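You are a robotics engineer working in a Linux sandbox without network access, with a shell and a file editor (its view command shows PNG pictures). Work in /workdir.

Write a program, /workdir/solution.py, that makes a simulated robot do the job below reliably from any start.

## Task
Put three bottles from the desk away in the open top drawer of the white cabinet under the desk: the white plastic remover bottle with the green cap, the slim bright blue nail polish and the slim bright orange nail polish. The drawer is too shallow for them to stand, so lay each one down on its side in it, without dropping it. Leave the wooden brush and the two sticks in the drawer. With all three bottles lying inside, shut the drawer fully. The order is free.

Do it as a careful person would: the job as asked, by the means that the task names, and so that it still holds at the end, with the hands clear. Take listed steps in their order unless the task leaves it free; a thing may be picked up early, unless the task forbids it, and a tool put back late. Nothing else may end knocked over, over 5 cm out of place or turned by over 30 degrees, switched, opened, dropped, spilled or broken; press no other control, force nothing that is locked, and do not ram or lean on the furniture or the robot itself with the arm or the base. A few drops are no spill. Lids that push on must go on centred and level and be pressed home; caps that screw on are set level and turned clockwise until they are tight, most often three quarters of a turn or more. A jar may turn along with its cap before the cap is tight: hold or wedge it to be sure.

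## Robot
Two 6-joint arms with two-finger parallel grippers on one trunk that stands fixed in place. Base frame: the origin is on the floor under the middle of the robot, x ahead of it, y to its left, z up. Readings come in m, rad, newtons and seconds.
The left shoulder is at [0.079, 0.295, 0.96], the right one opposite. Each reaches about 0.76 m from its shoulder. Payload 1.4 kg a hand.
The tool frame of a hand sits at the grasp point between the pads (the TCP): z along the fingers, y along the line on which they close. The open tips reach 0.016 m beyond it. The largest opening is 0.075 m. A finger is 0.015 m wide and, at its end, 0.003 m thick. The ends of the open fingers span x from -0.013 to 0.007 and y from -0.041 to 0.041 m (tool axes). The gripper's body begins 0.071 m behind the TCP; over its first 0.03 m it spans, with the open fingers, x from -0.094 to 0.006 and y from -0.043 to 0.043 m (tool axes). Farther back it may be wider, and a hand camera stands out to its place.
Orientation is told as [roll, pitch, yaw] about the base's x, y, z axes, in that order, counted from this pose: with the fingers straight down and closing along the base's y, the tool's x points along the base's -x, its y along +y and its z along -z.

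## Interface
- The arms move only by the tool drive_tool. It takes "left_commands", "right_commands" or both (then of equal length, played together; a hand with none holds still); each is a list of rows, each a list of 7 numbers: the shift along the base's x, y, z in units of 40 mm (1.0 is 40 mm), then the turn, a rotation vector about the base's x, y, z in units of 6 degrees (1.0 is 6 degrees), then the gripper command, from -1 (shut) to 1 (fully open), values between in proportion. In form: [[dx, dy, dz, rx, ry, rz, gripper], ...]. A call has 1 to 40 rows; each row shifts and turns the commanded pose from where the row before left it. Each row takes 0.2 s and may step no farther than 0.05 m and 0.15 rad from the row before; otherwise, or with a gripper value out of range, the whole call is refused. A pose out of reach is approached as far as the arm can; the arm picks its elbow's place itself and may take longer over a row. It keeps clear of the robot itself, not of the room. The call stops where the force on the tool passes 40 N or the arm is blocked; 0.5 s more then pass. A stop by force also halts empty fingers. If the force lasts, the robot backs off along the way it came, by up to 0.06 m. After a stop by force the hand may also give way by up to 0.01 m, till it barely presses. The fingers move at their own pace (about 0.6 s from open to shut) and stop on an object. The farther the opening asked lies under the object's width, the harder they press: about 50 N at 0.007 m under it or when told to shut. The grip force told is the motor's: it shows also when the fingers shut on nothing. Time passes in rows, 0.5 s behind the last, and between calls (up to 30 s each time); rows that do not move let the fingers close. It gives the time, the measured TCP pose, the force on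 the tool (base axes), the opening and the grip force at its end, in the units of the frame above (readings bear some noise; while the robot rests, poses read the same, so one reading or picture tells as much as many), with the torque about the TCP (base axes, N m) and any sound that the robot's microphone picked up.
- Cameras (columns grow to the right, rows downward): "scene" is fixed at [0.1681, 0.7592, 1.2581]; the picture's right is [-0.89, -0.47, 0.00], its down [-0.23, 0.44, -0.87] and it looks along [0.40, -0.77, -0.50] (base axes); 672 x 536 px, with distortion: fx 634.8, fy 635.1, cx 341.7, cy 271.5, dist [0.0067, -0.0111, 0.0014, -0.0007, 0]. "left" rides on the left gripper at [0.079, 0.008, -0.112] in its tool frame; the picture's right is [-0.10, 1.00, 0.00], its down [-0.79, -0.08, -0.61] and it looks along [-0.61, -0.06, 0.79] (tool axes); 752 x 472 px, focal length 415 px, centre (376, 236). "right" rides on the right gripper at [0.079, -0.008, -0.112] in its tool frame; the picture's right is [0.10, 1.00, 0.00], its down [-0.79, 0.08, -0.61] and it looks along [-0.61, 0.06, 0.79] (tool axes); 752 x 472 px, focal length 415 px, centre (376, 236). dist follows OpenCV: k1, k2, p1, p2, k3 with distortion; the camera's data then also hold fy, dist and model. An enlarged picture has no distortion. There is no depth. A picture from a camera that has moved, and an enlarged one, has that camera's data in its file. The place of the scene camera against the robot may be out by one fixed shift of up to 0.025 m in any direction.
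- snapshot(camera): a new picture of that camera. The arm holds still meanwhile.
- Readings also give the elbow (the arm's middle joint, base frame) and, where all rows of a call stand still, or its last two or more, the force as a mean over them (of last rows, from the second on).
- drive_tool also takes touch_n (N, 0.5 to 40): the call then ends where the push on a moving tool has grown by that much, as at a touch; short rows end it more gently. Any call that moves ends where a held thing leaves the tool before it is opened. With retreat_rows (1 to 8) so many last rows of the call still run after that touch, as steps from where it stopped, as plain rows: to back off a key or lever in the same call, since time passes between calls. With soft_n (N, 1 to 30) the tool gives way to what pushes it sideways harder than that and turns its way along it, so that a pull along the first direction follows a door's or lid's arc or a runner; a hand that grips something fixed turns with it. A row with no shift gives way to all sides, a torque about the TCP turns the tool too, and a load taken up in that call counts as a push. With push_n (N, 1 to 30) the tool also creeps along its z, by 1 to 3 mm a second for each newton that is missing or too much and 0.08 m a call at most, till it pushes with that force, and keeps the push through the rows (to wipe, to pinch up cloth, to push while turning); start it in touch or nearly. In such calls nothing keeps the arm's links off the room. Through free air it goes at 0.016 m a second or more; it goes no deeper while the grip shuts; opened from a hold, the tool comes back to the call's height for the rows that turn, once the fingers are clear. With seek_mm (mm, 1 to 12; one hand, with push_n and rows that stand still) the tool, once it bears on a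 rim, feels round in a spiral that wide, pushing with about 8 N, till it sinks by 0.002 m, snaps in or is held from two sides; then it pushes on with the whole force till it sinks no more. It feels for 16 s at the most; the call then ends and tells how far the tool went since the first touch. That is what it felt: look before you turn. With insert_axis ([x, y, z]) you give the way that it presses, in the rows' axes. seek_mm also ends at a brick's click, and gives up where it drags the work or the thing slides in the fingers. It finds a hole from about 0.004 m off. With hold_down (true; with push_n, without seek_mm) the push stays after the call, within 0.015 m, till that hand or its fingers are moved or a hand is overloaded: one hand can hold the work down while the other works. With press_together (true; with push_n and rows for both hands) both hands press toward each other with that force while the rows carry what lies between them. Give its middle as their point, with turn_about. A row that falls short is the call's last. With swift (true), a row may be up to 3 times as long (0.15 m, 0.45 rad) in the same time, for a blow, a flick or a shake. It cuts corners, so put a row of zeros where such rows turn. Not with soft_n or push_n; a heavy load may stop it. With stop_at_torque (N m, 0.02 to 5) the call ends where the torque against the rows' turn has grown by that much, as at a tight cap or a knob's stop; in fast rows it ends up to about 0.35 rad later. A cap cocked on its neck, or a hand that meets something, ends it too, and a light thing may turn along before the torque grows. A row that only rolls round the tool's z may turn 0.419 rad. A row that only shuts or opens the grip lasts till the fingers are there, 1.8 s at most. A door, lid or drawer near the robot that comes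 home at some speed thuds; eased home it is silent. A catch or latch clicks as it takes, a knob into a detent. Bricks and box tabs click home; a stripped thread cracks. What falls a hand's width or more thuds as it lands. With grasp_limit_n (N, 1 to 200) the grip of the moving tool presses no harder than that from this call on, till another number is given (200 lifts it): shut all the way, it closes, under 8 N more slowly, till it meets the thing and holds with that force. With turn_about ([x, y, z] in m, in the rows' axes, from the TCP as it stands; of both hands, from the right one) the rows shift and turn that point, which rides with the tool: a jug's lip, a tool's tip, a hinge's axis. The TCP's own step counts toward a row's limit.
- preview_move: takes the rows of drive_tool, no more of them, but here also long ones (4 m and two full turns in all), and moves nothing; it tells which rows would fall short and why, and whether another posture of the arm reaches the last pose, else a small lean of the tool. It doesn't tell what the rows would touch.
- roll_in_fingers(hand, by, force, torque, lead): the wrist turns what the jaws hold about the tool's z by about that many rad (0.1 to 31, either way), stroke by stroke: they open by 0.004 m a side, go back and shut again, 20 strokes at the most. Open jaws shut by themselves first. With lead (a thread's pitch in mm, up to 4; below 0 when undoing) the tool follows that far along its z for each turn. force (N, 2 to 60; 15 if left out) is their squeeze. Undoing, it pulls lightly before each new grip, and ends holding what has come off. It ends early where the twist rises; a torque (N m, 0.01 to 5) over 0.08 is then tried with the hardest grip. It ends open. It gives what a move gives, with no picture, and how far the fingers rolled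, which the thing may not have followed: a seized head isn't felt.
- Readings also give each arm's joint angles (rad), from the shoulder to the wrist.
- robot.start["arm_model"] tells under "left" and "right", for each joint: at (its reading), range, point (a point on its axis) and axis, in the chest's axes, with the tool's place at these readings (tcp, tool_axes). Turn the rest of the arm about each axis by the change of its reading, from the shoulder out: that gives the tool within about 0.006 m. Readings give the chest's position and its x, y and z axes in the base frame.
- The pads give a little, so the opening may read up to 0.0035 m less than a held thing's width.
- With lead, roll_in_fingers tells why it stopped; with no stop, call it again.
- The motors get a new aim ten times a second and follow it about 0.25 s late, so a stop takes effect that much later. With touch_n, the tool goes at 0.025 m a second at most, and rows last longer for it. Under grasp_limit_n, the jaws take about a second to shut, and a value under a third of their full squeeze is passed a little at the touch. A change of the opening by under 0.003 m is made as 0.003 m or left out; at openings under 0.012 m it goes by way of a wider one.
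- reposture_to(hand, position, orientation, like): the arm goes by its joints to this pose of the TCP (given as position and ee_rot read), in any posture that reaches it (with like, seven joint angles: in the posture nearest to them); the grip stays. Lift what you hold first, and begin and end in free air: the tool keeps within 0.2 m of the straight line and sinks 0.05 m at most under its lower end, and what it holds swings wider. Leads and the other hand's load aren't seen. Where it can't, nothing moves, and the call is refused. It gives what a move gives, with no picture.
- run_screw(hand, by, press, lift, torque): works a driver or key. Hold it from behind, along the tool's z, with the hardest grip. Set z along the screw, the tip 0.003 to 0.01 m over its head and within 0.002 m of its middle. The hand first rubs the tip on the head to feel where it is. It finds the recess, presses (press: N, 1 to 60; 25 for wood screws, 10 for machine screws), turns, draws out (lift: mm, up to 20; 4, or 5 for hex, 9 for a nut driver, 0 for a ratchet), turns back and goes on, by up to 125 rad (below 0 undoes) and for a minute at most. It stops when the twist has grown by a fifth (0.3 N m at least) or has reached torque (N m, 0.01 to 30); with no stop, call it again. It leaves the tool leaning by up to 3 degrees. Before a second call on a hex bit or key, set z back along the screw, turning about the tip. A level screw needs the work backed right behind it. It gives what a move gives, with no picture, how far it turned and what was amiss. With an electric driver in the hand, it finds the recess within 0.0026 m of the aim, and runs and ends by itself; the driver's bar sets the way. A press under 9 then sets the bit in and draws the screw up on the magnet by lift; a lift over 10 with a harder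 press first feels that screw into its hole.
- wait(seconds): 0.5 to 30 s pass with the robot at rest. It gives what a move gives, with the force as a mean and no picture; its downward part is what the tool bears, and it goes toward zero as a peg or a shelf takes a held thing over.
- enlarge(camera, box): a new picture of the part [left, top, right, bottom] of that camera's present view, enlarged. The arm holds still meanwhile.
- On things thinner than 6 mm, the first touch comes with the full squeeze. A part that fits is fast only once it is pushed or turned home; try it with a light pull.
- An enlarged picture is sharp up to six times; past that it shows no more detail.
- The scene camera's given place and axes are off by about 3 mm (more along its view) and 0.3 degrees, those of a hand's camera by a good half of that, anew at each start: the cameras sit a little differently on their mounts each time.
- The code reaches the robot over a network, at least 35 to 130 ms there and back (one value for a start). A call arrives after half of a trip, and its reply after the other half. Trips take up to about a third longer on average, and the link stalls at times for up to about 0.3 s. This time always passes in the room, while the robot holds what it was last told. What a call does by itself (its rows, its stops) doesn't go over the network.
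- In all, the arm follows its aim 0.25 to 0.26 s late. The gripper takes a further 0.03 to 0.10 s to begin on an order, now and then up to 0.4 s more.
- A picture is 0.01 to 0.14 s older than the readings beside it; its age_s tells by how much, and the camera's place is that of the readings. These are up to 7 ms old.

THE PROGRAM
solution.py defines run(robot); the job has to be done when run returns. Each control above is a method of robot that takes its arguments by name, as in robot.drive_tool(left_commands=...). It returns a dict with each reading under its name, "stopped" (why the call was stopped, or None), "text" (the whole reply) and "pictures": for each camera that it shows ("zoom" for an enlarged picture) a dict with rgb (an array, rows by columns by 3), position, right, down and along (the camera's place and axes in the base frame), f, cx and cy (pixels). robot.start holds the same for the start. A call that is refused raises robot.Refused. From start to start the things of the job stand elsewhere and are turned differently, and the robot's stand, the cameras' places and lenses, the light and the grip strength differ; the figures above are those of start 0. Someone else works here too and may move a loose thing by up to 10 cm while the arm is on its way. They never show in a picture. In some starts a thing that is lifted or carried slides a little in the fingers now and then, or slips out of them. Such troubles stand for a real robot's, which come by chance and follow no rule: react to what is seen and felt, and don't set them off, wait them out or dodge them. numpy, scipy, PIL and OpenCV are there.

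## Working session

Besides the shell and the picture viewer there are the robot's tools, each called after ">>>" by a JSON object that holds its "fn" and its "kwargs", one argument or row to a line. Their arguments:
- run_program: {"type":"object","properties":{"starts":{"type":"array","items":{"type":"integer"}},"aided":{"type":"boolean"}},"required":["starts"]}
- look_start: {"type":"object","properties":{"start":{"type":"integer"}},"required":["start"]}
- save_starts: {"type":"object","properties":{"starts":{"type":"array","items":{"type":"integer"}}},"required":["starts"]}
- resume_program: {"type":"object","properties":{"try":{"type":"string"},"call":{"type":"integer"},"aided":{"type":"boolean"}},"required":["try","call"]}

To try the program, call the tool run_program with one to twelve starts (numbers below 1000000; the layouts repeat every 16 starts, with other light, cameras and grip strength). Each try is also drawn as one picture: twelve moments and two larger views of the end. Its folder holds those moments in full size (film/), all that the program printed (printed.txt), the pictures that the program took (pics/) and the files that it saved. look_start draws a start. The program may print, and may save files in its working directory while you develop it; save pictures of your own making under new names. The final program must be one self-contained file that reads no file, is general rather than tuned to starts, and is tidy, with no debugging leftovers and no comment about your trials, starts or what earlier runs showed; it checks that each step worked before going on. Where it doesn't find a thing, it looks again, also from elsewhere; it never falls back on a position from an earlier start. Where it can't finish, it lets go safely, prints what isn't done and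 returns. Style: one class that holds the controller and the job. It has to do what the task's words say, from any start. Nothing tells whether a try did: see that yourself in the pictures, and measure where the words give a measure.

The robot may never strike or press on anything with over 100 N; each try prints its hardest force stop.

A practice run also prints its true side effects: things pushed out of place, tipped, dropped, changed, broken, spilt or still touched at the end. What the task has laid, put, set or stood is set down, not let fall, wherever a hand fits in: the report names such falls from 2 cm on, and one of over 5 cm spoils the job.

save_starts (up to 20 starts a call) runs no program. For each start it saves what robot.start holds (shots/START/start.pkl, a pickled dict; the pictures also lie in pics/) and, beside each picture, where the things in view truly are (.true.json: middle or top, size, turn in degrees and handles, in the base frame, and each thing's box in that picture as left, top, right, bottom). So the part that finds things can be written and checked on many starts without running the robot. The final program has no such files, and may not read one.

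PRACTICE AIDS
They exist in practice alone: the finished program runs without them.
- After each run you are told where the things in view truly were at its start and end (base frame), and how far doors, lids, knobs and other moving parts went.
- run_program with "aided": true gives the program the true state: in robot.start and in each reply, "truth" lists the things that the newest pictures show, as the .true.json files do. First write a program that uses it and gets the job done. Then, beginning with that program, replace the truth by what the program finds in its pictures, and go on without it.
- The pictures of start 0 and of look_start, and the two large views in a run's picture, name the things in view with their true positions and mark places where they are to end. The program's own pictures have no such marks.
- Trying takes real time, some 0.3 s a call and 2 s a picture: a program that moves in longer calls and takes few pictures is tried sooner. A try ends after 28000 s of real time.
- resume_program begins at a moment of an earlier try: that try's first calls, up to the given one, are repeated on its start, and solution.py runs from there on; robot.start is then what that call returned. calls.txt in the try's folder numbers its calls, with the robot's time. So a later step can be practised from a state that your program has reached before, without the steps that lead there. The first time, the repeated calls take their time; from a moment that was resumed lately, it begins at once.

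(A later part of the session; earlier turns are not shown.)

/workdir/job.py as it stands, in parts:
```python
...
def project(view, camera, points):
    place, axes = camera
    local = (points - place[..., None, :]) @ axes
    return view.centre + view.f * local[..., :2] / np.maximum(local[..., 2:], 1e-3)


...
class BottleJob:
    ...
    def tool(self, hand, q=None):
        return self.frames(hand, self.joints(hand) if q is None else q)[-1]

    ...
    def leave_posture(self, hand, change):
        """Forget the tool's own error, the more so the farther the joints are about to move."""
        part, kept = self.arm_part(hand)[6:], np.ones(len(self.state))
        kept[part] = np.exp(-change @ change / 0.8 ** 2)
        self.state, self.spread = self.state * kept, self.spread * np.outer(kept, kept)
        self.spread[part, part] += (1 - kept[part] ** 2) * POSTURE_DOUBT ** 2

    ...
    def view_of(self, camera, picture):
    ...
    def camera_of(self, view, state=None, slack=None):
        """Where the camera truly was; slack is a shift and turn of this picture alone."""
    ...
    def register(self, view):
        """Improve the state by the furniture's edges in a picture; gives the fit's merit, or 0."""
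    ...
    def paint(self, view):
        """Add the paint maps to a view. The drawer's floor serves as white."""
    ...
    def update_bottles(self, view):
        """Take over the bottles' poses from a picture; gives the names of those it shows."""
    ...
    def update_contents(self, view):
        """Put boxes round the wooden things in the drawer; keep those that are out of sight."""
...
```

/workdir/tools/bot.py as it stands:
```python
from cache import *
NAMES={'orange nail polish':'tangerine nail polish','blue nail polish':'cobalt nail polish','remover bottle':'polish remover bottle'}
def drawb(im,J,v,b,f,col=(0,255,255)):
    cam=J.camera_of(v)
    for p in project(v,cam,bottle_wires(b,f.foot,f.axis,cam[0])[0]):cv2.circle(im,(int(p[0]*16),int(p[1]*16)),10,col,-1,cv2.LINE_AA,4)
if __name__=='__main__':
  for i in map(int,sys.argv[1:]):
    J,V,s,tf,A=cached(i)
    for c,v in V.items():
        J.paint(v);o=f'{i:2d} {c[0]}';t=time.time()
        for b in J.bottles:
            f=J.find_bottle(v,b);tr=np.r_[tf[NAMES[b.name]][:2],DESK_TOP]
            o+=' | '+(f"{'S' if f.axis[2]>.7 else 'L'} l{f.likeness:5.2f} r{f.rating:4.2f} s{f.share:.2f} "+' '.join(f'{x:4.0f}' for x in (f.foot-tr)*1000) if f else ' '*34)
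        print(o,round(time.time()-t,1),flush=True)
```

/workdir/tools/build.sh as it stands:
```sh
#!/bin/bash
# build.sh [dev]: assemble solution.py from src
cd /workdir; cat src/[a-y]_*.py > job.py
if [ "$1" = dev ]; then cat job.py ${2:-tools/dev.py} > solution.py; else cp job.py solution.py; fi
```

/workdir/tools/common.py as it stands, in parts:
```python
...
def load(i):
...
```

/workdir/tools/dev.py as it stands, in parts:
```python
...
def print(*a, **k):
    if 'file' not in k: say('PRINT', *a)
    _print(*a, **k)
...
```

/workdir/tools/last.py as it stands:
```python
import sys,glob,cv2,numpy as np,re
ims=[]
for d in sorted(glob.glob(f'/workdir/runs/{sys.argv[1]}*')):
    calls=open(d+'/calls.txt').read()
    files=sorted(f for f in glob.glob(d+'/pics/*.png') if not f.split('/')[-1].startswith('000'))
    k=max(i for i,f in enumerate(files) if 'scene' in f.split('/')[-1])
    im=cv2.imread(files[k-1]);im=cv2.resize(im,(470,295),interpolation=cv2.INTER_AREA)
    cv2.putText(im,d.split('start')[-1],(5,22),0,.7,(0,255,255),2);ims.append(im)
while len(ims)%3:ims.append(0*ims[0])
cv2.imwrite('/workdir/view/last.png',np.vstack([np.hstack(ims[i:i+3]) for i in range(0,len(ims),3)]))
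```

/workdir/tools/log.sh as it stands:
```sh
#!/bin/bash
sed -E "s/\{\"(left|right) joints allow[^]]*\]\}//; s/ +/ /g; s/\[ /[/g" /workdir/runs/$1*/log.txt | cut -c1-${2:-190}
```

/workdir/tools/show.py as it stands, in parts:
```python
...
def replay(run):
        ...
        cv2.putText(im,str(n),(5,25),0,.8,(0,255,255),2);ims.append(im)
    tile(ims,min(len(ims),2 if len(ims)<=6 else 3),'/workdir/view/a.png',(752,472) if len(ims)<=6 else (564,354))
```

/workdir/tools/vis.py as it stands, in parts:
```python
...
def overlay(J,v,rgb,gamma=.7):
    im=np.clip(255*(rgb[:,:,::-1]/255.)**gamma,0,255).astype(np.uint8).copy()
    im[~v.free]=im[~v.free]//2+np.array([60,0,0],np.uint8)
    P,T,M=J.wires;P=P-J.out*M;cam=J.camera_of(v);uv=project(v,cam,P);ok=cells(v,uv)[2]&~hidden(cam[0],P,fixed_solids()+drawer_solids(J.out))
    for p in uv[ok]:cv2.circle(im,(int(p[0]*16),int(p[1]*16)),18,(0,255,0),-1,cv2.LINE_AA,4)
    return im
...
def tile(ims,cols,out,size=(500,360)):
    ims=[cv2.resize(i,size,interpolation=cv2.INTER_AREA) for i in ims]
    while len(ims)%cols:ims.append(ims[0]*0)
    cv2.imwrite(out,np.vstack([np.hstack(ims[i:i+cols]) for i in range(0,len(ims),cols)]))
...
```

View /workdir/view/last.png

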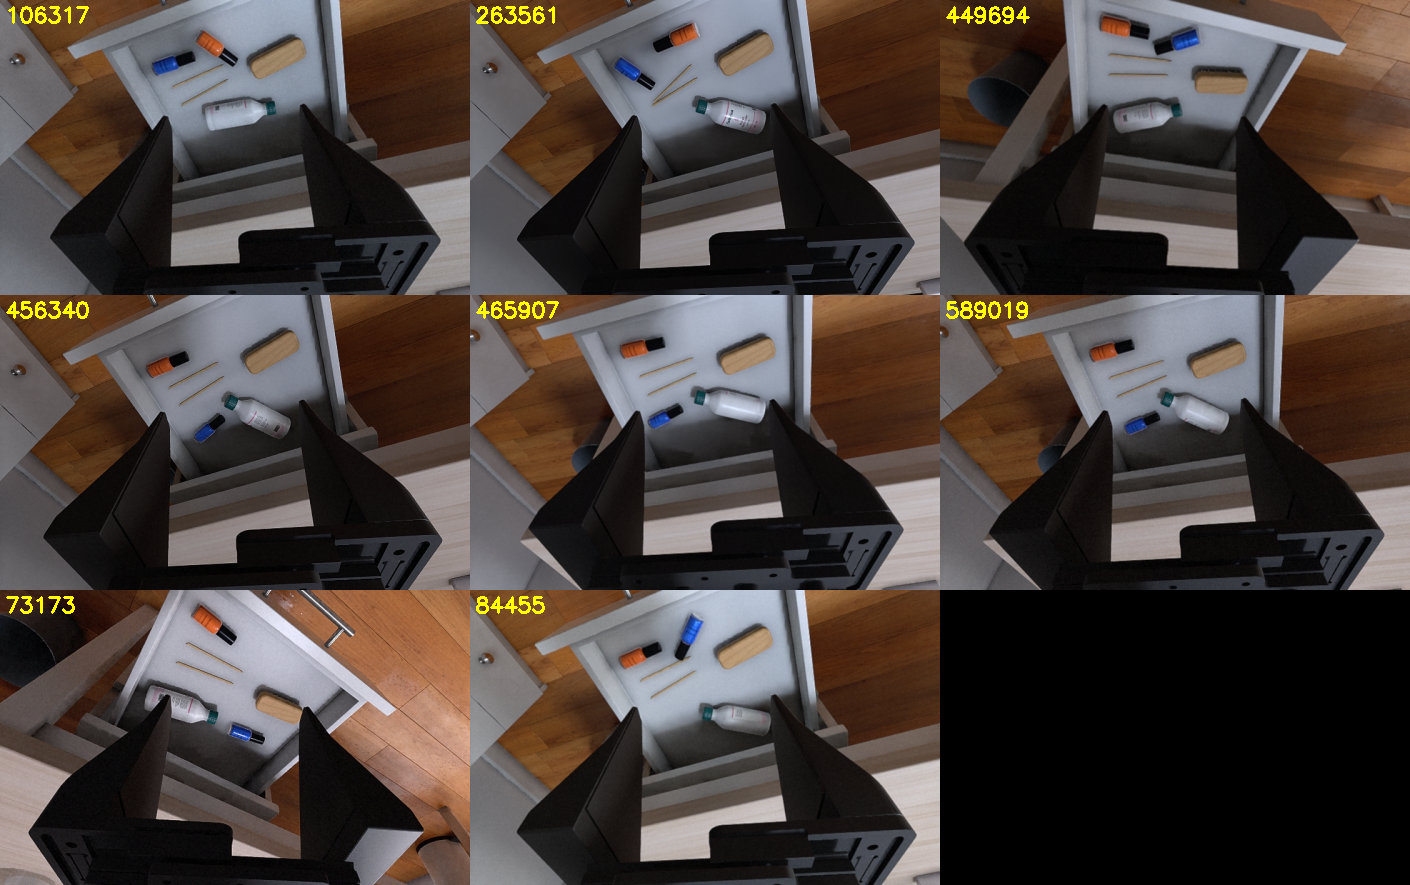

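```bash
cd /workdir; ls runs/028_start263561/pics/*.png | xargs -n1 basename | tr '\n' ' '; echo; head -c 1500 runs/028_start263561/calls.txt; echo; ls runs/028_start263561; cat tools/mont.py | head -30
```

```text
000_left.png 000_right.png 000_scene.png 004_left.png 007_left.png 008_scene.png 011_left.png 014_left.png 017_left.png 028_left.png 043_left.png 044_scene.png 047_left.png 049_left.png 052_left.png 063_left.png 077_left.png 078_scene.png 081_left.png 085_left.png 089_left.png 101_left.png 115_left.png 116_scene.png 120_left.png 135_left.png 
1 34.0 s drive_tool
2 37.5 s drive_tool
3 37.7 s snapshot
4 41.1 s drive_tool
5 41.2 s snapshot
6 42.5 s snapshot
7 61.4 s drive_tool
8 61.5 s snapshot
9 71.8 s drive_tool
10 72.0 s snapshot
11 80.5 s drive_tool
12 80.6 s snapshot
13 88.5 s drive_tool
14 90.1 s drive_tool
15 93.6 s drive_tool
16 94.7 s wait
17 96.6 s drive_tool
18 106.1 s drive_tool
19 107.6 s drive_tool
20 107.7 s snapshot
21 112.9 s drive_tool
22 114.8 s drive_tool
23 116.2 s drive_tool
24 117.6 s drive_tool
25 119.1 s drive_tool
26 120.5 s drive_tool
27 121.9 s drive_tool
28 122.9 s drive_tool
29 124.2 s drive_tool
30 127.4 s drive_tool
31 132.4 s drive_tool
32 132.5 s snapshot
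33 134.1 s snapshot
34 156.8 s drive_tool
35 156.9 s snapshot
36 164.1 s drive_tool
37 164.3 s snapshot
38 171.6 s drive_tool
39 171.7 s snapshot
40 178.3 s drive_tool
41 180.0 s drive_tool
42 183.6 s drive_tool
43 184.8 s wait
44 186.8 s drive_tool
45 188.4 s drive_tool
46 196.3 s drive_tool
47 197.7 s drive_tool
48 197.8 s snapshot
49 204.8 s drive_tool
50 206.7 s drive_tool
51 208.1 s drive_tool
52 209.5 s drive_tool
53 211.0 s drive_tool
54 212.4 s drive_tool
55 213.7 s drive_tool
56 214.7 s drive_tool
57 216.0 s drive_tool
58 219.2 s drive_tool
59 223.7 s drive_tool
60 223.8 s snapshot
61 225.1 s snapshot
62 241.0 s drive_tool
63 241.2 s snapshot
64 246.5 s drive_tool
65 247.9 s drive_tool
66 249.3 s drive_tool
67 249.5 s snapshot
68 254.0 s drive_tool
69 255.6 s drive_tool
70 255.7 s snapshot
71 259.8 s drive_tool
72 261.5 s d
calls.txt
film
film.png
pics
printed.txt
solution.py
import sys,cv2,numpy as np
def mont(files,cols,scale,out,labels=None):
    ims=[cv2.imread(f) for f in files]
    ims=[cv2.resize(i,None,fx=scale,fy=scale,interpolation=cv2.INTER_AREA) for i in ims]
    h=max(i.shape[0] for i in ims);w=max(i.shape[1] for i in ims)
    rows=(len(ims)+cols-1)//cols
    M=np.zeros((rows*h,cols*w,3),np.uint8)
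    for k,i in enumerate(ims):
        r,c=divmod(k,cols);M[r*h:r*h+i.shape[0],c*w:c*w+i.shape[1]]=i
        cv2.putText(M,labels[k] if labels else files[k][-28:],(c*w+4,r*h+16),0,0.5,(0,255,255),1)
    cv2.imwrite(out,M)
if __name__=='__main__':
    mont(sys.argv[4:],int(sys.argv[1]),float(sys.argv[2]),sys.argv[3])
```

```bash
cd /workdir; P=runs/028_start263561/pics; python tools/mont.py 3 0.75 view/m.png $P/007_left.png $P/028_left.png $P/043_left.png $P/063_left.png $P/077_left.png $P/115_left.png
```

```text
(no output)
```

View /workdir/view/m.png

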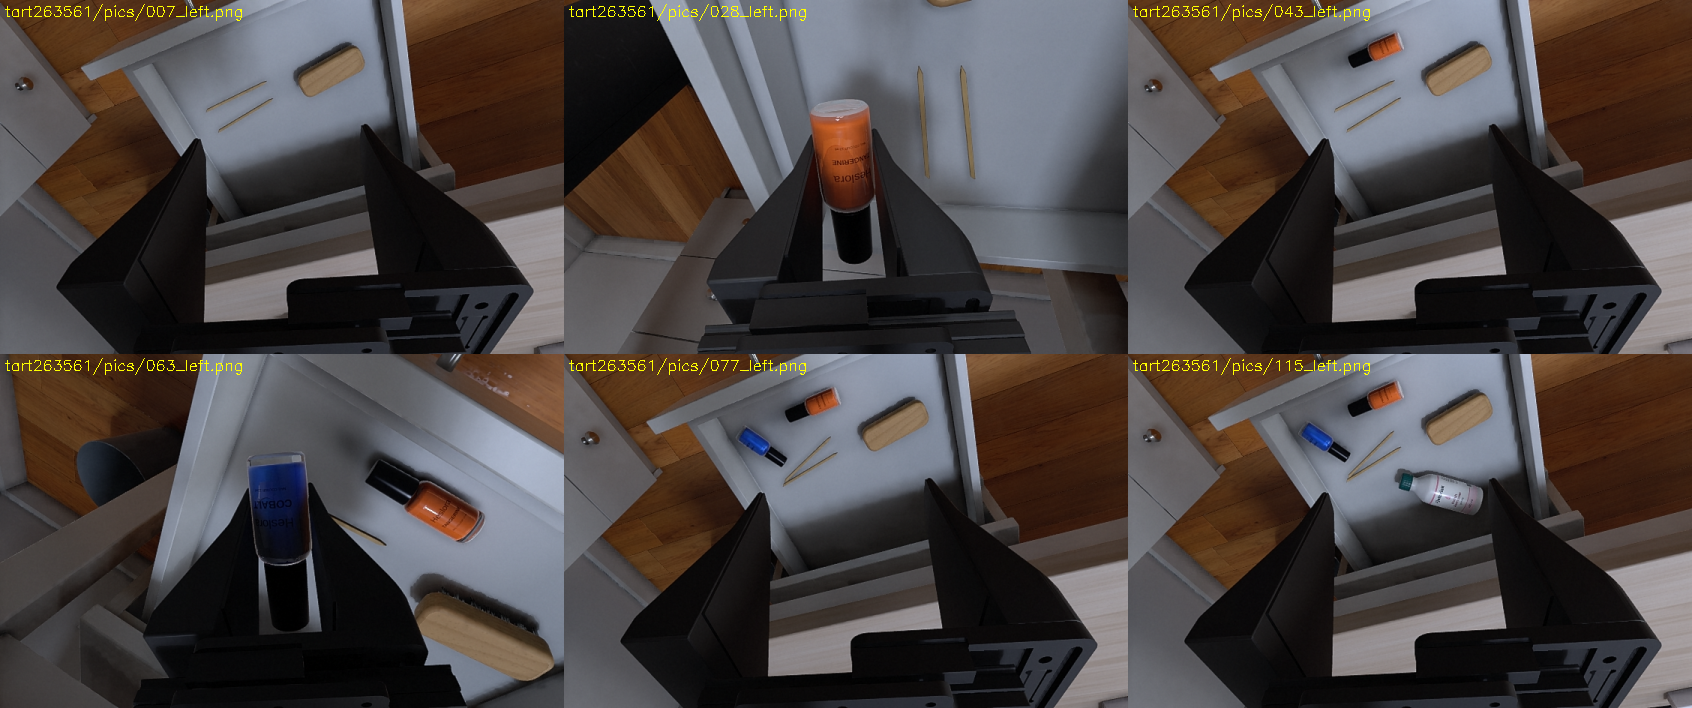

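```bash
cd /workdir; tools/build.sh dev; cat tools/dev.py | cut -c1-260
```

```text
# ---- development harness ----
import pickle, time, traceback
np.set_printoptions(precision=1, suppress=True, linewidth=220)
_LOG = open("log.txt", "a")
_T0 = time.time()
_NAMES = {'orange nail polish': 'tangerine nail polish', 'blue nail polish': 'cobalt nail polish', 'remover bottle': 'polish remover bottle'}
_REC = []
def say(*a):
    print(*a, file=_LOG, flush=True)
class Spy:
    def __init__(s, robot):
        s.r = robot; s.start = robot.start; s.Refused = robot.Refused; s.n = 0; s.pics = 0; s.truth = {}; s.job = None
    def __getattr__(s, name):
        def call(**kw):
            r = getattr(s.r, name)(**kw); s.n += 1
            if name in ('snapshot', 'enlarge'): s.pics += 1; s.last = r
            if r.get('truth'):
                t = r['truth']
                s.truth = t
            if name == 'drive_tool':
                h = 'left' if 'left_commands' in kw else 'right'; J = s.job
                old = J.reading; J.reading = r; p, R = J.tool(h); q = J.joints(h); J.reading = old
                rows = np.array(kw[h + '_commands'])
                odd = {k: v for k, v in r.items() if k not in ('text', 'pictures', 'truth', 'clock') and not k.startswith(('left_', 'right_', 'chest')) and 'joints allow' not in k and 'so far' not in k and v}
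                say(f"   #{s.n} t{r['clock']:.0f} {h[0]} n{len(rows)} d", rows[:, :3].sum(0) * 40, 'at', p * 1000, 'F', r[h + '_ft_force'], f"op {r[h + '_opening'] * 1000:.1f} g{r[h + '_gripper_force']}", {k: v for k, v in kw.items() if 'commands' not in k} or
            return r
        return call
def _wrap(name, after=None, before=None):
    f = getattr(BottleJob, name)
    def g(self, *a, **k):
        if before: before(self, *a, **k)
        t = time.time(); r = f(self, *a, **k)
        if after: after(self, r, time.time() - t, *a, **k)
        return r
    setattr(BottleJob, name, g)
def _fit(f):
    return 'none' if not f else f"{'S' if f.axis[2] > .7 else 'L'} l{f.likeness:.2f}/{f.in_sight:.2f} r{f.rating:.2f} s{f.share:.2f} {f.foot * 1000} {np.round(f.axis * 100).astype(int)}"
def _plan(p):
    if not p: return 'NONE'
    g, b = p.grasp, p.bed
    return f"{g.bottle.name} {g.hand} cost {p.cost:.2f} slant {np.degrees(g.slant):.0f} foot {g.foot * 1000} op {g.opening:.3f} | " + _bed(b)
def _bed(b):
    return 'NO BED' if not b else f"bed {b.choice[:2] * 1000} hd {(np.degrees(b.choice[2]) + 180) % 360 - 180:.0f} tilt {np.degrees(b.choice[3]):.0f} lean {np.degrees(b.choice[4]):.0f} c {b.cost:.1f} place {b.place * 1000}"
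def _looked(J, v, dt, cam):
    f = J.last_fit; R = J.robot
    say(f"  LOOK {cam} pic{R.pics} ({dt:.1f}s) merit {v.merit:.0f}", f and f"hits {f.hits:.0f} share {f.share:.2f} prior {f.unknowns@f.unknowns/2:.1f}", 'out', round(J.out * 1000, 1), 'tool moved', (J.tool(cam)[0] - J._before) * 1000 if cam in SIDE else '')
    _REC.append(dict(n=R.pics, cam=cam, pic={k: x for k, x in R.last['pictures'][cam].items() if k != 'rgb'}, state=J.state.copy(), spread=J.spread.copy(), slack=v.slack, reading={k: x for k, x in J.reading.items() if k not in ('pictures', 'truth')}, truth=R.l
                     bottles=[(b.foot, b.axis) for b in J.bottles], grip=J.grip and (J.grip.bottle.name, J.grip.foot, J.grip.axis), contents=[vars(c) for c in J.contents]))
def _prelook(J, cam):
    J._before = J.tool(cam)[0] if cam in SIDE else 0; J._prior = (J.state.copy(), J.spread.copy())
_wrap('look', _looked, _prelook)
_FITS = []
_fe = fit_edges
def fit_edges(view, model, guess, reaches):
    f = _fe(view, model, guess, reaches)
    if f and len(reaches) == 5: _FITS.append(f)
    return f
_wrap('register', lambda J, r, dt, v: setattr(J, 'last_fit', max(_FITS, key=lambda f: f.merit, default=None)), lambda J, v: _FITS.clear())
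_wrap('fit_bottle', lambda J, r, dt, *a, **k: r and J.last_fits.append(r))
_clear = lambda J, *a: setattr(J, 'last_fits', [])
_wrap('confirm_bottle', lambda J, r, dt, v, b: J.last_fits and say('     ', b.name[:4], 'CONF ' + _fit(r) if r else 'unconf ' + ' / '.join(map(_fit, J.last_fits))), _clear)
_wrap('update_grip', None, _clear)
_wrap('find_bottle', lambda J, r, dt, v, b: r and say('     ', b.name[:4], 'OK ' + _fit(r)), _clear)
_wrap('update_grip', lambda J, r, dt, v: say('      grip', _fit(J.last_fits and J.last_fits[0]), 'now', J.grip.foot * 1000, np.round(J.grip.axis * 100)), lambda J, v: say('      grip was', J.grip.foot * 1000, np.round(J.grip.axis * 100)))
_wrap('update_contents', lambda J, r, dt, v: say('      contents', ' '.join(f"{c.centre[:2] * 1000}{c.half * 2000}" for c in J.contents)))
_wrap('next_plan', lambda J, r, dt: say(f'PLAN ({dt:.0f}s)', _plan(r)))
_wrap('bed_for', lambda J, r, dt, g, res, near=None: near is not None and say('  REBED', _bed(r)))
_wrap('route', lambda J, r, dt, h, goal: say(f'  route {h} ({dt:.1f}s) to', J.tool(h, goal)[0] * 1000, 'q', np.round(np.degrees(goal)), 'clear', np.round(gap(J.arm_balls(h, r, J.reading[h + '_opening']), J.room_solids(h, without=J.grip and J.grip.bottle))[[0, 
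_wrap('plan_push', lambda J, r, dt, h: say(f'PUSH {h} ({dt:.1f}s) cost {r.cost:.2f}'))
_wrap('slide', None, lambda J, h, p, R, **k: say('  slide to', p * 1000))
for _n in ('survey', 'take', 'lay_down', 'set_down', 'back_off', 'push_drawer'):
    _wrap(_n, None, lambda J, *a, _n=_n, **k: say(f'{_n.upper()} real {time.time() - _T0:.0f}s'))
_JL = []
_wrap('send', lambda J, r, dt, h, path, **k: _JL.append((h, J._a0, path, J._q0, J.joints(h), bool(J.grip), r, J.robot.n)), lambda J, h, path, **k: (setattr(J, '_a0', J.aim[h].copy()), setattr(J, '_q0', J.joints(h))))
_print = print
def print(*a, **k):
    if 'file' not in k: say('PRINT', *a)
    _print(*a, **k)
def run(robot):
    spy = Spy(robot); J = spy.job = BottleJob(spy)
    try: J.run()
    except Exception: print(traceback.format_exc()[-900:])
    finally:
        pickle.dump(_REC, open('rec.pkl', 'wb')); pickle.dump(_JL, open('joints.pkl', 'wb')); say('END real', round(time.time() - _T0), 'state', J.state[:4] * 1000)
```

>>> {"fn": "run_program", "kwargs": {
  "starts": [263561,84455]
}}

```text
start 263561: the program ran to its end; ended at 407 s after 122 calls; force stops 0; side effects: none; picture: runs/029_start263561/film.png
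truly, at the start (base frame, m): tangerine nail polish middle [0.63, 0.085, 0.769], turned -90.0 degrees; top pedestal drawer inside top [0.593, 0.07, 0.49], turned -90.0 degrees; cobalt nail polish middle [0.68, 0.02, 0.769], turned -90.0 degrees; polish remover bottle middle [0.801, 0.108, 0.806], turned -106.0 degrees; top pedestal drawer middle [0.533, 0.07, 0.503], slid to 0.3 (shut 0.0, open 0.455); tangerine nail polish brush cap middle [0.63, 0.085, 0.783], turned -90.0 degrees; cobalt nail polish brush cap middle [0.68, 0.02, 0.783], turned -90.0 degrees
truly, at the end (base frame, m): top pedestal drawer middle [0.833, 0.07, 0.503], slid to -0.0 (shut 0.0, open 0.455); top chest drawer middle [0.15, -0.742, 0.81], slid to -0.0 (shut 0.0, open 0.343)
truly, parts that move: top pedestal drawer slides from 0 (shut) to 455 (open) mm: 300 at the start, -0 to 300 on the way, -0 at the end; top chest drawer slides from 0 (shut) to 343 (open) mm: -0 at the start, -0 to -0 on the way, -0 at the end; magnifier lens turns from 0 (shut) to 80 (open) degrees: 0 at the start, 0 to 0 on the way, 0 at the end; shaker switch turns from -11 (shut) to 11 (open) degrees: -11 at the start, -11 to -11 on the way, -11 at the end; middle pedestal drawer slides from 0 (shut) to 455 (open) mm: 0 at the start, 0 to 0 on the way, 0 at the end; dryer switch turns from -11 (shut) to 11 (open) degrees: -11 at the start, -11 to -11 on the way, -11 at the end; dryer fan turns from 0 (shut) to 360 (open) degrees: 0 at the start, 0 to 0 on the way, 0 at the end; shaker cup slides from -8 (shut) to 8 (open) mm: 0 at the start, 0 to 0 on the way, 0 at the end

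start 84455: the program ran to its end; ended at 441 s after 134 calls; force stops 0; side effects: none; picture: runs/029_start84455/film.png
truly, at the start (base frame, m): tangerine nail polish middle [0.63, 0.085, 0.769], turned -90.0 degrees; top pedestal drawer inside top [0.593, 0.07, 0.49], turned -90.0 degrees; cobalt nail polish middle [0.68, 0.02, 0.769], turned -90.0 degrees; polish remover bottle middle [0.689, 0.295, 0.806], turned 89.0 degrees; top pedestal drawer middle [0.533, 0.07, 0.503], slid to 0.3 (shut 0.0, open 0.455); tangerine nail polish brush cap middle [0.63, 0.085, 0.783], turned -90.0 degrees; lid middle [0.689, 0.295, 0.867], turned 89.0 degrees; cobalt nail polish brush cap middle [0.68, 0.02, 0.783], turned -90.0 degrees
truly, at the end (base frame, m): top pedestal drawer middle [0.833, 0.07, 0.503], slid to -0.0 (shut 0.0, open 0.455); top chest drawer middle [0.15, -0.742, 0.81], slid to -0.0 (shut 0.0, open 0.343)
truly, parts that move: top pedestal drawer slides from 0 (shut) to 455 (open) mm: 300 at the start, -0 to 300 on the way, -0 at the end; top chest drawer slides from 0 (shut) to 343 (open) mm: -0 at the start, -0 to -0 on the way, -0 at the end; magnifier lens turns from 0 (shut) to 80 (open) degrees: 0 at the start, 0 to 0 on the way, 0 at the end; shaker switch turns from -11 (shut) to 11 (open) degrees: -11 at the start, -11 to -11 on the way, -11 at the end; middle pedestal drawer slides from 0 (shut) to 455 (open) mm: 0 at the start, 0 to 0 on the way, 0 at the end
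```

```bash
cd /workdir; for s in 263561 84455; do echo == $s; tools/log.sh 029_start$s 200 | awk '/PLAN.*blue/{p=1;print;next} /PLAN/{p=0} p' | grep -v -E " oran| remo" | awk 'NR==1{print} /LAY_DOWN/{q=1} q' | grep -v -E "route|LOOK scene|slide to" | head -32; done; export OMP_NUM_THREADS=1 OPENBLAS_NUM_THREADS=1; python tools/last.py 029
```

```text
== 263561
PLAN (10s) blue nail polish right cost 2.01 slant 80 foot [28.2 0. 13.1] op 0.062 | bed [-70.5 -94.1] hd 120 tilt 10 lean -28 c 1.5 place [-68.3 -105.1 514.3]
LAY_DOWN real 288s
 #49 t209 r n37 d [-125.8 -61.4 -200.2] at [-91.7 -114.3 612.9] F [-3.0, -2.5, 3.6] op 24.8 g16.5 
 #50 t210 r n4 d [-4.9 -6.1 -7.7] at [-93.9 -119.9 607.9] F [-0.2, 0.2, 0.6] op 24.8 g16.1 
 LOOK right pic14 (2.6s) merit 20 hits 167 share 0.56 prior 0.8 out 300.0 tool moved [-3.9 1.7 -1.4]
 grip was [26.8 0. 12. ] [-98. -0. -18.]
 grip L l0.38/0.79 r0.93 s0.53 [-79. -140.3 594.5] [-53 82 23] now [27.9 0.3 13.2] [-97. 0. -24.]
 contents [-167.4 79.1][45.4 102. 36. ] [-135.3 -71.4][6.8 106.3 12. ] [-170.8 -70.5][6.9 106.7 12. ] [-21. 136.5][32. 14. 12.] [-168.9 136.8][52.9 18.7 12. ] [-16.2 110.5][42.7 23.6 12. ] [-132. -88.
 REBED bed [-72.4 -99.3] hd 122 tilt 13 lean -29 c 1.8 place [-69.1 -109.3 514.5]
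SET_DOWN real 310s
 #52 t218 r n9 d [18.8 3.9 -53.4] at [-79.2 -114.7 550.8] F [-6.8, -3.9, 5.3] op 24.8 g16.6 
 #53 t220 r n6 d [9. 6.3 -22.8] at [-70. -108.5 528.9] F [-7.1, -4.0, 4.4] op 24.8 g16.1 
 #54 t221 r n4 d [0.8 -1.9 -5.7] at [-69.3 -110.6 523.6] F [-3.5, -2.1, 3.6] op 24.8 g16.0 
 #55 t223 r n4 d [1.9 3.5 -4.7] at [-67.2 -109.5 517.5] F [-3.6, -1.6, 3.8] op 24.8 g16.4 
 #56 t224 r n4 d [-4.6 0.5 -7.6] at [-66.3 -106.8 516.1] F [-4.6, -3.0, 5.9] op 24.8 g16.0 
 #57 t226 r n4 d [-1.5 -1.7 -5.6] at [-62.1 -104.5 515.8] F [-2.3, -2.1, 5.1] op 24.8 g16.6 
 #58 t227 r n4 d [6. 1.2 13.2] at [-63.1 -107.6 516.7] F [8.2, 6.6, -8.0] op 24.8 g15.8 
 #59 t228 r n2 d [0. 0. 0.] at [-63.5 -107.6 516.3] F [6.1, 4.2, -4.5] op 25.2 g7.4 {'grasp_limit_n': 3} 
 #60 t230 r n2 d [0. 0. 0.] at [-63.4 -106.7 516.6] F [-0.2, 0.1, 0.5] op 37.1 g0.0 
 #61 t234 r n13 d [-25.8 -10.3 102.4] at [-97.7 -125. 608.8] F [4.4, 1.3, -3.9] op 37.1 g0.0 
SURVEY real 344s
 #62 t240 r n22 d [-164.6 73. 236.8] at [-255.7 -53.3 848.4] F [-4.3, -3.7, -2.0] op 75.1 g0.0 
 LOOK right pic15 (2.2s) merit 40 hits 291 share 0.71 prior 0.2 out 299.9 tool moved [-0.5 -0.9 -1.1]
 blue unconf L l-0.40/1.00 r-0.31 s0.18 [-46. -128.7 502.6] [-53 85 0]
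 blue CONF L l0.92/0.93 r1.83 s0.48 [-49.6 -126.1 502.1] [-52 86 0]
 blue OK L l0.93/0.93 r1.87 s0.40 [-54.6 -127.8 502.7] [-49 87 -1]
 contents [-167.4 79.1][45.4 102. 36. ] [-168.9 136.8][52.9 18.7 12. ] [-167.5 79.7][45.6 102.7 36. ] [-135.7 -70.5][7. 104.4 12. ] [-170.6 -72.5][6.3 106.7 12. ]
== 84455
PLAN (13s) blue nail polish right cost 2.34 slant 85 foot [29.2 -0. 10.6] op 0.062 | bed [-75. -97.2] hd 117 tilt 11 lean -29 c 1.8 place [-73.6 -108.5 514.9]
LAY_DOWN real 316s
 #58 t232 r n40 d [-149.2 -70.6 -193.4] at [-107.5 -121.6 614.8] F [-4.5, -2.2, 4.1] op 25.1 g14.6 
 #59 t233 r n2 d [12.6 -4.2 -3.1] at [-94.7 -125.1 611.7] F [-7.0, -3.0, 4.7] op 25.1 g14.8 
 #60 t234 r n4 d [-11.3 -6. -9.3] at [-102. -128.3 604.9] F [-0.6, -0.5, 1.8] op 25.1 g14.0 
 LOOK right pic14 (2.2s) merit 21 hits 194 share 0.59 prior 1.2 out 299.1 tool moved [-2.7 -2.5 0.2]
 grip was [28.8 -0. 10.7] [-100. 0. -9.]
 grip L l0.30/0.78 r0.90 s0.59 [-88.2 -153.6 592.5] [-46 86 21] now [26.7 -0.2 10.7] [-99. -0. -11.]
 contents [-167.6 79.7][50. 101.6 36. ] [-134. -70.5][7.5 108.7 12. ] [-169.4 -70.7][7.3 106.7 12. ] [-190.2 143.2][45.2 25. 12. ] [-15.1 120.5][80. 28. 12.] [-131. -91.5][5.9 65.6 12. ] [-169.4 -85.5
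 REBED bed [-76. -98.] hd 114 tilt 11 lean -29 c 2.2 place [-74.3 -111.2 515. ]
SET_DOWN real 338s
 #62 t241 r n9 d [21.6 16.6 -50.3] at [-83.2 -117. 554.3] F [-4.5, -2.9, 4.7] op 25.1 g14.6 
 #63 t242 r n4 d [-2.5 -1. -3.4] at [-83.5 -116.8 552.5] F [-1.0, -0.1, 1.7] op 25.1 g14.7 
 #64 t244 r n6 d [10.5 3.8 -22.6] at [-75.3 -113.1 527.6] F [-5.0, -3.0, 4.8] op 25.1 g14.7 
 #65 t246 r n4 d [-1.2 3.8 -6. ] at [-74.7 -110.2 521.5] F [-4.7, -3.2, 5.1] op 25.1 g15.1 
 #66 t247 r n4 d [1.6 -3.9 -6.1] at [-74.7 -112.3 516.7] F [-5.4, -2.9, 5.6] op 25.1 g14.1 
 #67 t248 r n4 d [-1.1 2.4 -5.6] at [-69.8 -107.5 516.1] F [-8.7, -5.9, 9.9] op 25.1 g14.6 
 #68 t250 r n4 d [-1.4 -3.9 -6.2] at [-66. -107.5 515.7] F [-1.9, -0.6, 4.8] op 25.1 g14.4 
 #69 t251 r n4 d [2.5 1.5 11.8] at [-68. -108.6 516.2] F [5.4, 2.8, -4.1] op 25.1 g14.9 
 #70 t252 r n2 d [0. 0. 0.] at [-68.1 -108.7 516. ] F [4.1, 3.6, -5.0] op 25.4 g6.5 {'grasp_limit_n': 3} 
 #71 t254 r n2 d [0. 0. 0.] at [-64.6 -107.3 518.5] F [3.4, 2.2, -3.1] op 37.3 g0.0 
 #72 t257 r n13 d [-23.4 -10.4 103.3] at [-103. -126.8 607.3] F [3.8, 1.1, -3.4] op 37.4 g0.1 
 #73 t258 r n4 d [10.1 -2. -6.6] at [-88.7 -123.6 613.5] F [-4.0, -2.4, 3.7] op 37.4 g0.1 
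SURVEY real 373s
 #74 t264 r n22 d [-226. 80.1 228.1] at [-314.2 -45.6 824. ] F [2.6, 2.1, -2.4] op 75.0 g0.1 
 LOOK right pic15 (2.1s) merit 39 hits 294 share 0.71 prior 0.4 out 298.5 tool moved [-2. 0.4 -0.8]
 blue CONF L l0.86/1.00 r2.32 s0.49 [-50.4 -126.5 501.6] [-35 94 2]
 blue OK L l0.91/1.00 r2.41 s0.48 [-52.1 -124.2 502.3] [-32 95 2]
 blue CONF L l0.56/0.56 r1.24 s0.61 [-51.9 -130.6 502.8] [-26 97 0]
 contents [-190.2 143.2][45.2 25. 12. ] [-167. 80.3][49.3 100. 36. ] [-134.1 -71.3][7.6 106.3 12. ] [-169.1 -70.6][7. 106.7 12. ]
```

View /workdir/view/last.png

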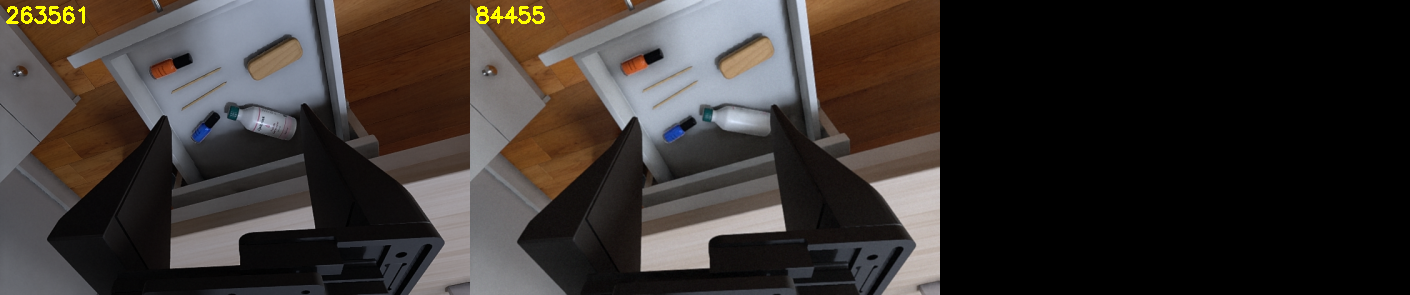

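```bash
cd /workdir/tools; export OMP_NUM_THREADS=1 OPENBLAS_NUM_THREADS=1; cat > redo.py <<'E'
from show import *
import json
def picture(f):
    j=json.load(open(f[:-4]+'.json'));return j,cv2.imread(f)[:,:,::-1].copy()
if __name__=='__main__':
    get,rec=replay(sys.argv[1]);J,v,p,r=get(2);print({k:x for k,x in p.items() if k!='rgb'}.keys())
    j,rgb=picture(sorted(glob.glob(f'/workdir/runs/{sys.argv[2]}/pics/*left.png'))[1]);print(j)
E
python redo.py 029_start263561 028_start263561
```

```text
dict_keys(['position', 'right', 'down', 'along', 'f', 'cx', 'cy', 'age_s'])
{'position': [0.2939, 0.1417, 0.9564], 'right': [0.4062, 0.9136, -0.0129], 'down': [0.7134, -0.3083, 0.6293], 'along': [0.5709, -0.2648, -0.7771], 'f': 414.7, 'cx': 376.0, 'cy': 236.0, 'age_s': 0.101}
```

```bash
cd /workdir/tools; export OMP_NUM_THREADS=1 OPENBLAS_NUM_THREADS=1; cat > redo.py <<'E'
from show import *
import json
np.set_printoptions(precision=1,suppress=True,linewidth=200)
def picture(f):
    j=json.load(open(f[:-4]+'.json'));j['rgb']=cv2.imread(f)[:,:,::-1].copy();return j
get,rec=replay(sys.argv[1]);J,v,p,r=get(2);ims=[]
for a in sys.argv[3:]:
    n,op=a.split(':');f=glob.glob(f'/workdir/runs/{sys.argv[2]}/pics/{n}_*.png')[0];cam=f.split('_')[-1][:-4]
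    p=picture(f);J.reading=dict(J.reading);J.reading[cam+'_opening']=float(op)/1000
    v=J.view_of(cam,p);J.leave_posture(cam,np.ones(6));m=J.register(v);J.paint(v)
    seen=J.update_bottles(v) if float(op)>70 else ();J.update_contents(v)
    print(n,round(m),'tool',J.tool(cam,v.joints)[0]*1000,'contents',' '.join(f"{c.centre[:2]*1000}{c.half[:2]*2000}@{np.degrees(np.arctan2(c.axes[1,0],c.axes[0,0])):.0f}" for c in J.contents))
    im=overlay(J,v,p['rgb'])
    for b in J.bottles:
        if b.name in seen:print('   ',b.name,b.foot*1000,(b.foot+b.length*b.axis)*1000);drawb(im,J,v,b,b)
    for c in J.contents:
        P=project(v,J.camera_of(v),c.centre+(np.array([(1,1,-1),(1,-1,-1),(-1,-1,-1),(-1,1,-1)])*c.half)@c.axes.T);cv2.polylines(im,[P.astype(np.int32)],True,(0,0,255),1)
    ims.append(im)
tile(ims,2,'/workdir/view/a.png',(752,472))
E
python redo.py 029_start263561 028_start263561 028:25 043:75 063:25 077:75
```

```text
028 16 tool [-208.5    3.3  615.8] contents [-167.5   78.8][ 47.7 100.3]@9 [-240.5  -56.4][54.3 19.9]@7 [-135.   -68.6][  6.6 112.6]@12 [-170.5  -69.6][  6.9 112.9]@6
043 43 tool [-260.2   40.3  849.5] contents [-240.5  -56.4][54.3 19.9]@7 [-167.2   79.4][45.6 96.5]@8 [-135.1  -71.6][  7.7 106.7]@12 [-170.4  -71.5][  7.4 108.7]@6
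    orange nail polish [-228.8   17.4  502.1] [-228.3  -61.6  502.2]
063 27 tool [-229.6  -90.7  608.6] contents [-240.5  -56.4][54.3 19.9]@7 [-167.2   79.4][45.6 96.5]@8 [-135.1  -71.6][  7.7 106.7]@12 [-170.4  -71.5][  7.4 108.7]@6 [-174.1  121.3][55.7 27.3]@39 [-170.6   39.5][38. 30.]@90 [-180.6   71.5][34.  6.]@90 [-173.4  -27.5][ 7.  28.1]@6 [-136.7  -73.4][38.7  4.7]@31
077 44 tool [-260.4   41.   848.6] contents [-240.5  -56.4][54.3 19.9]@7 [-170.4  -71.5][  7.4 108.7]@6 [-167.4   79.5][45.1 97.2]@10 [-139.9  -67.8][ 30.1 116.2]@23
    orange nail polish [-228.8   17.5  502.2] [-228.4  -61.5  502.3]
    blue nail polish [-232.7 -140.8  502.9] [-165.1 -100.   502.2]
```

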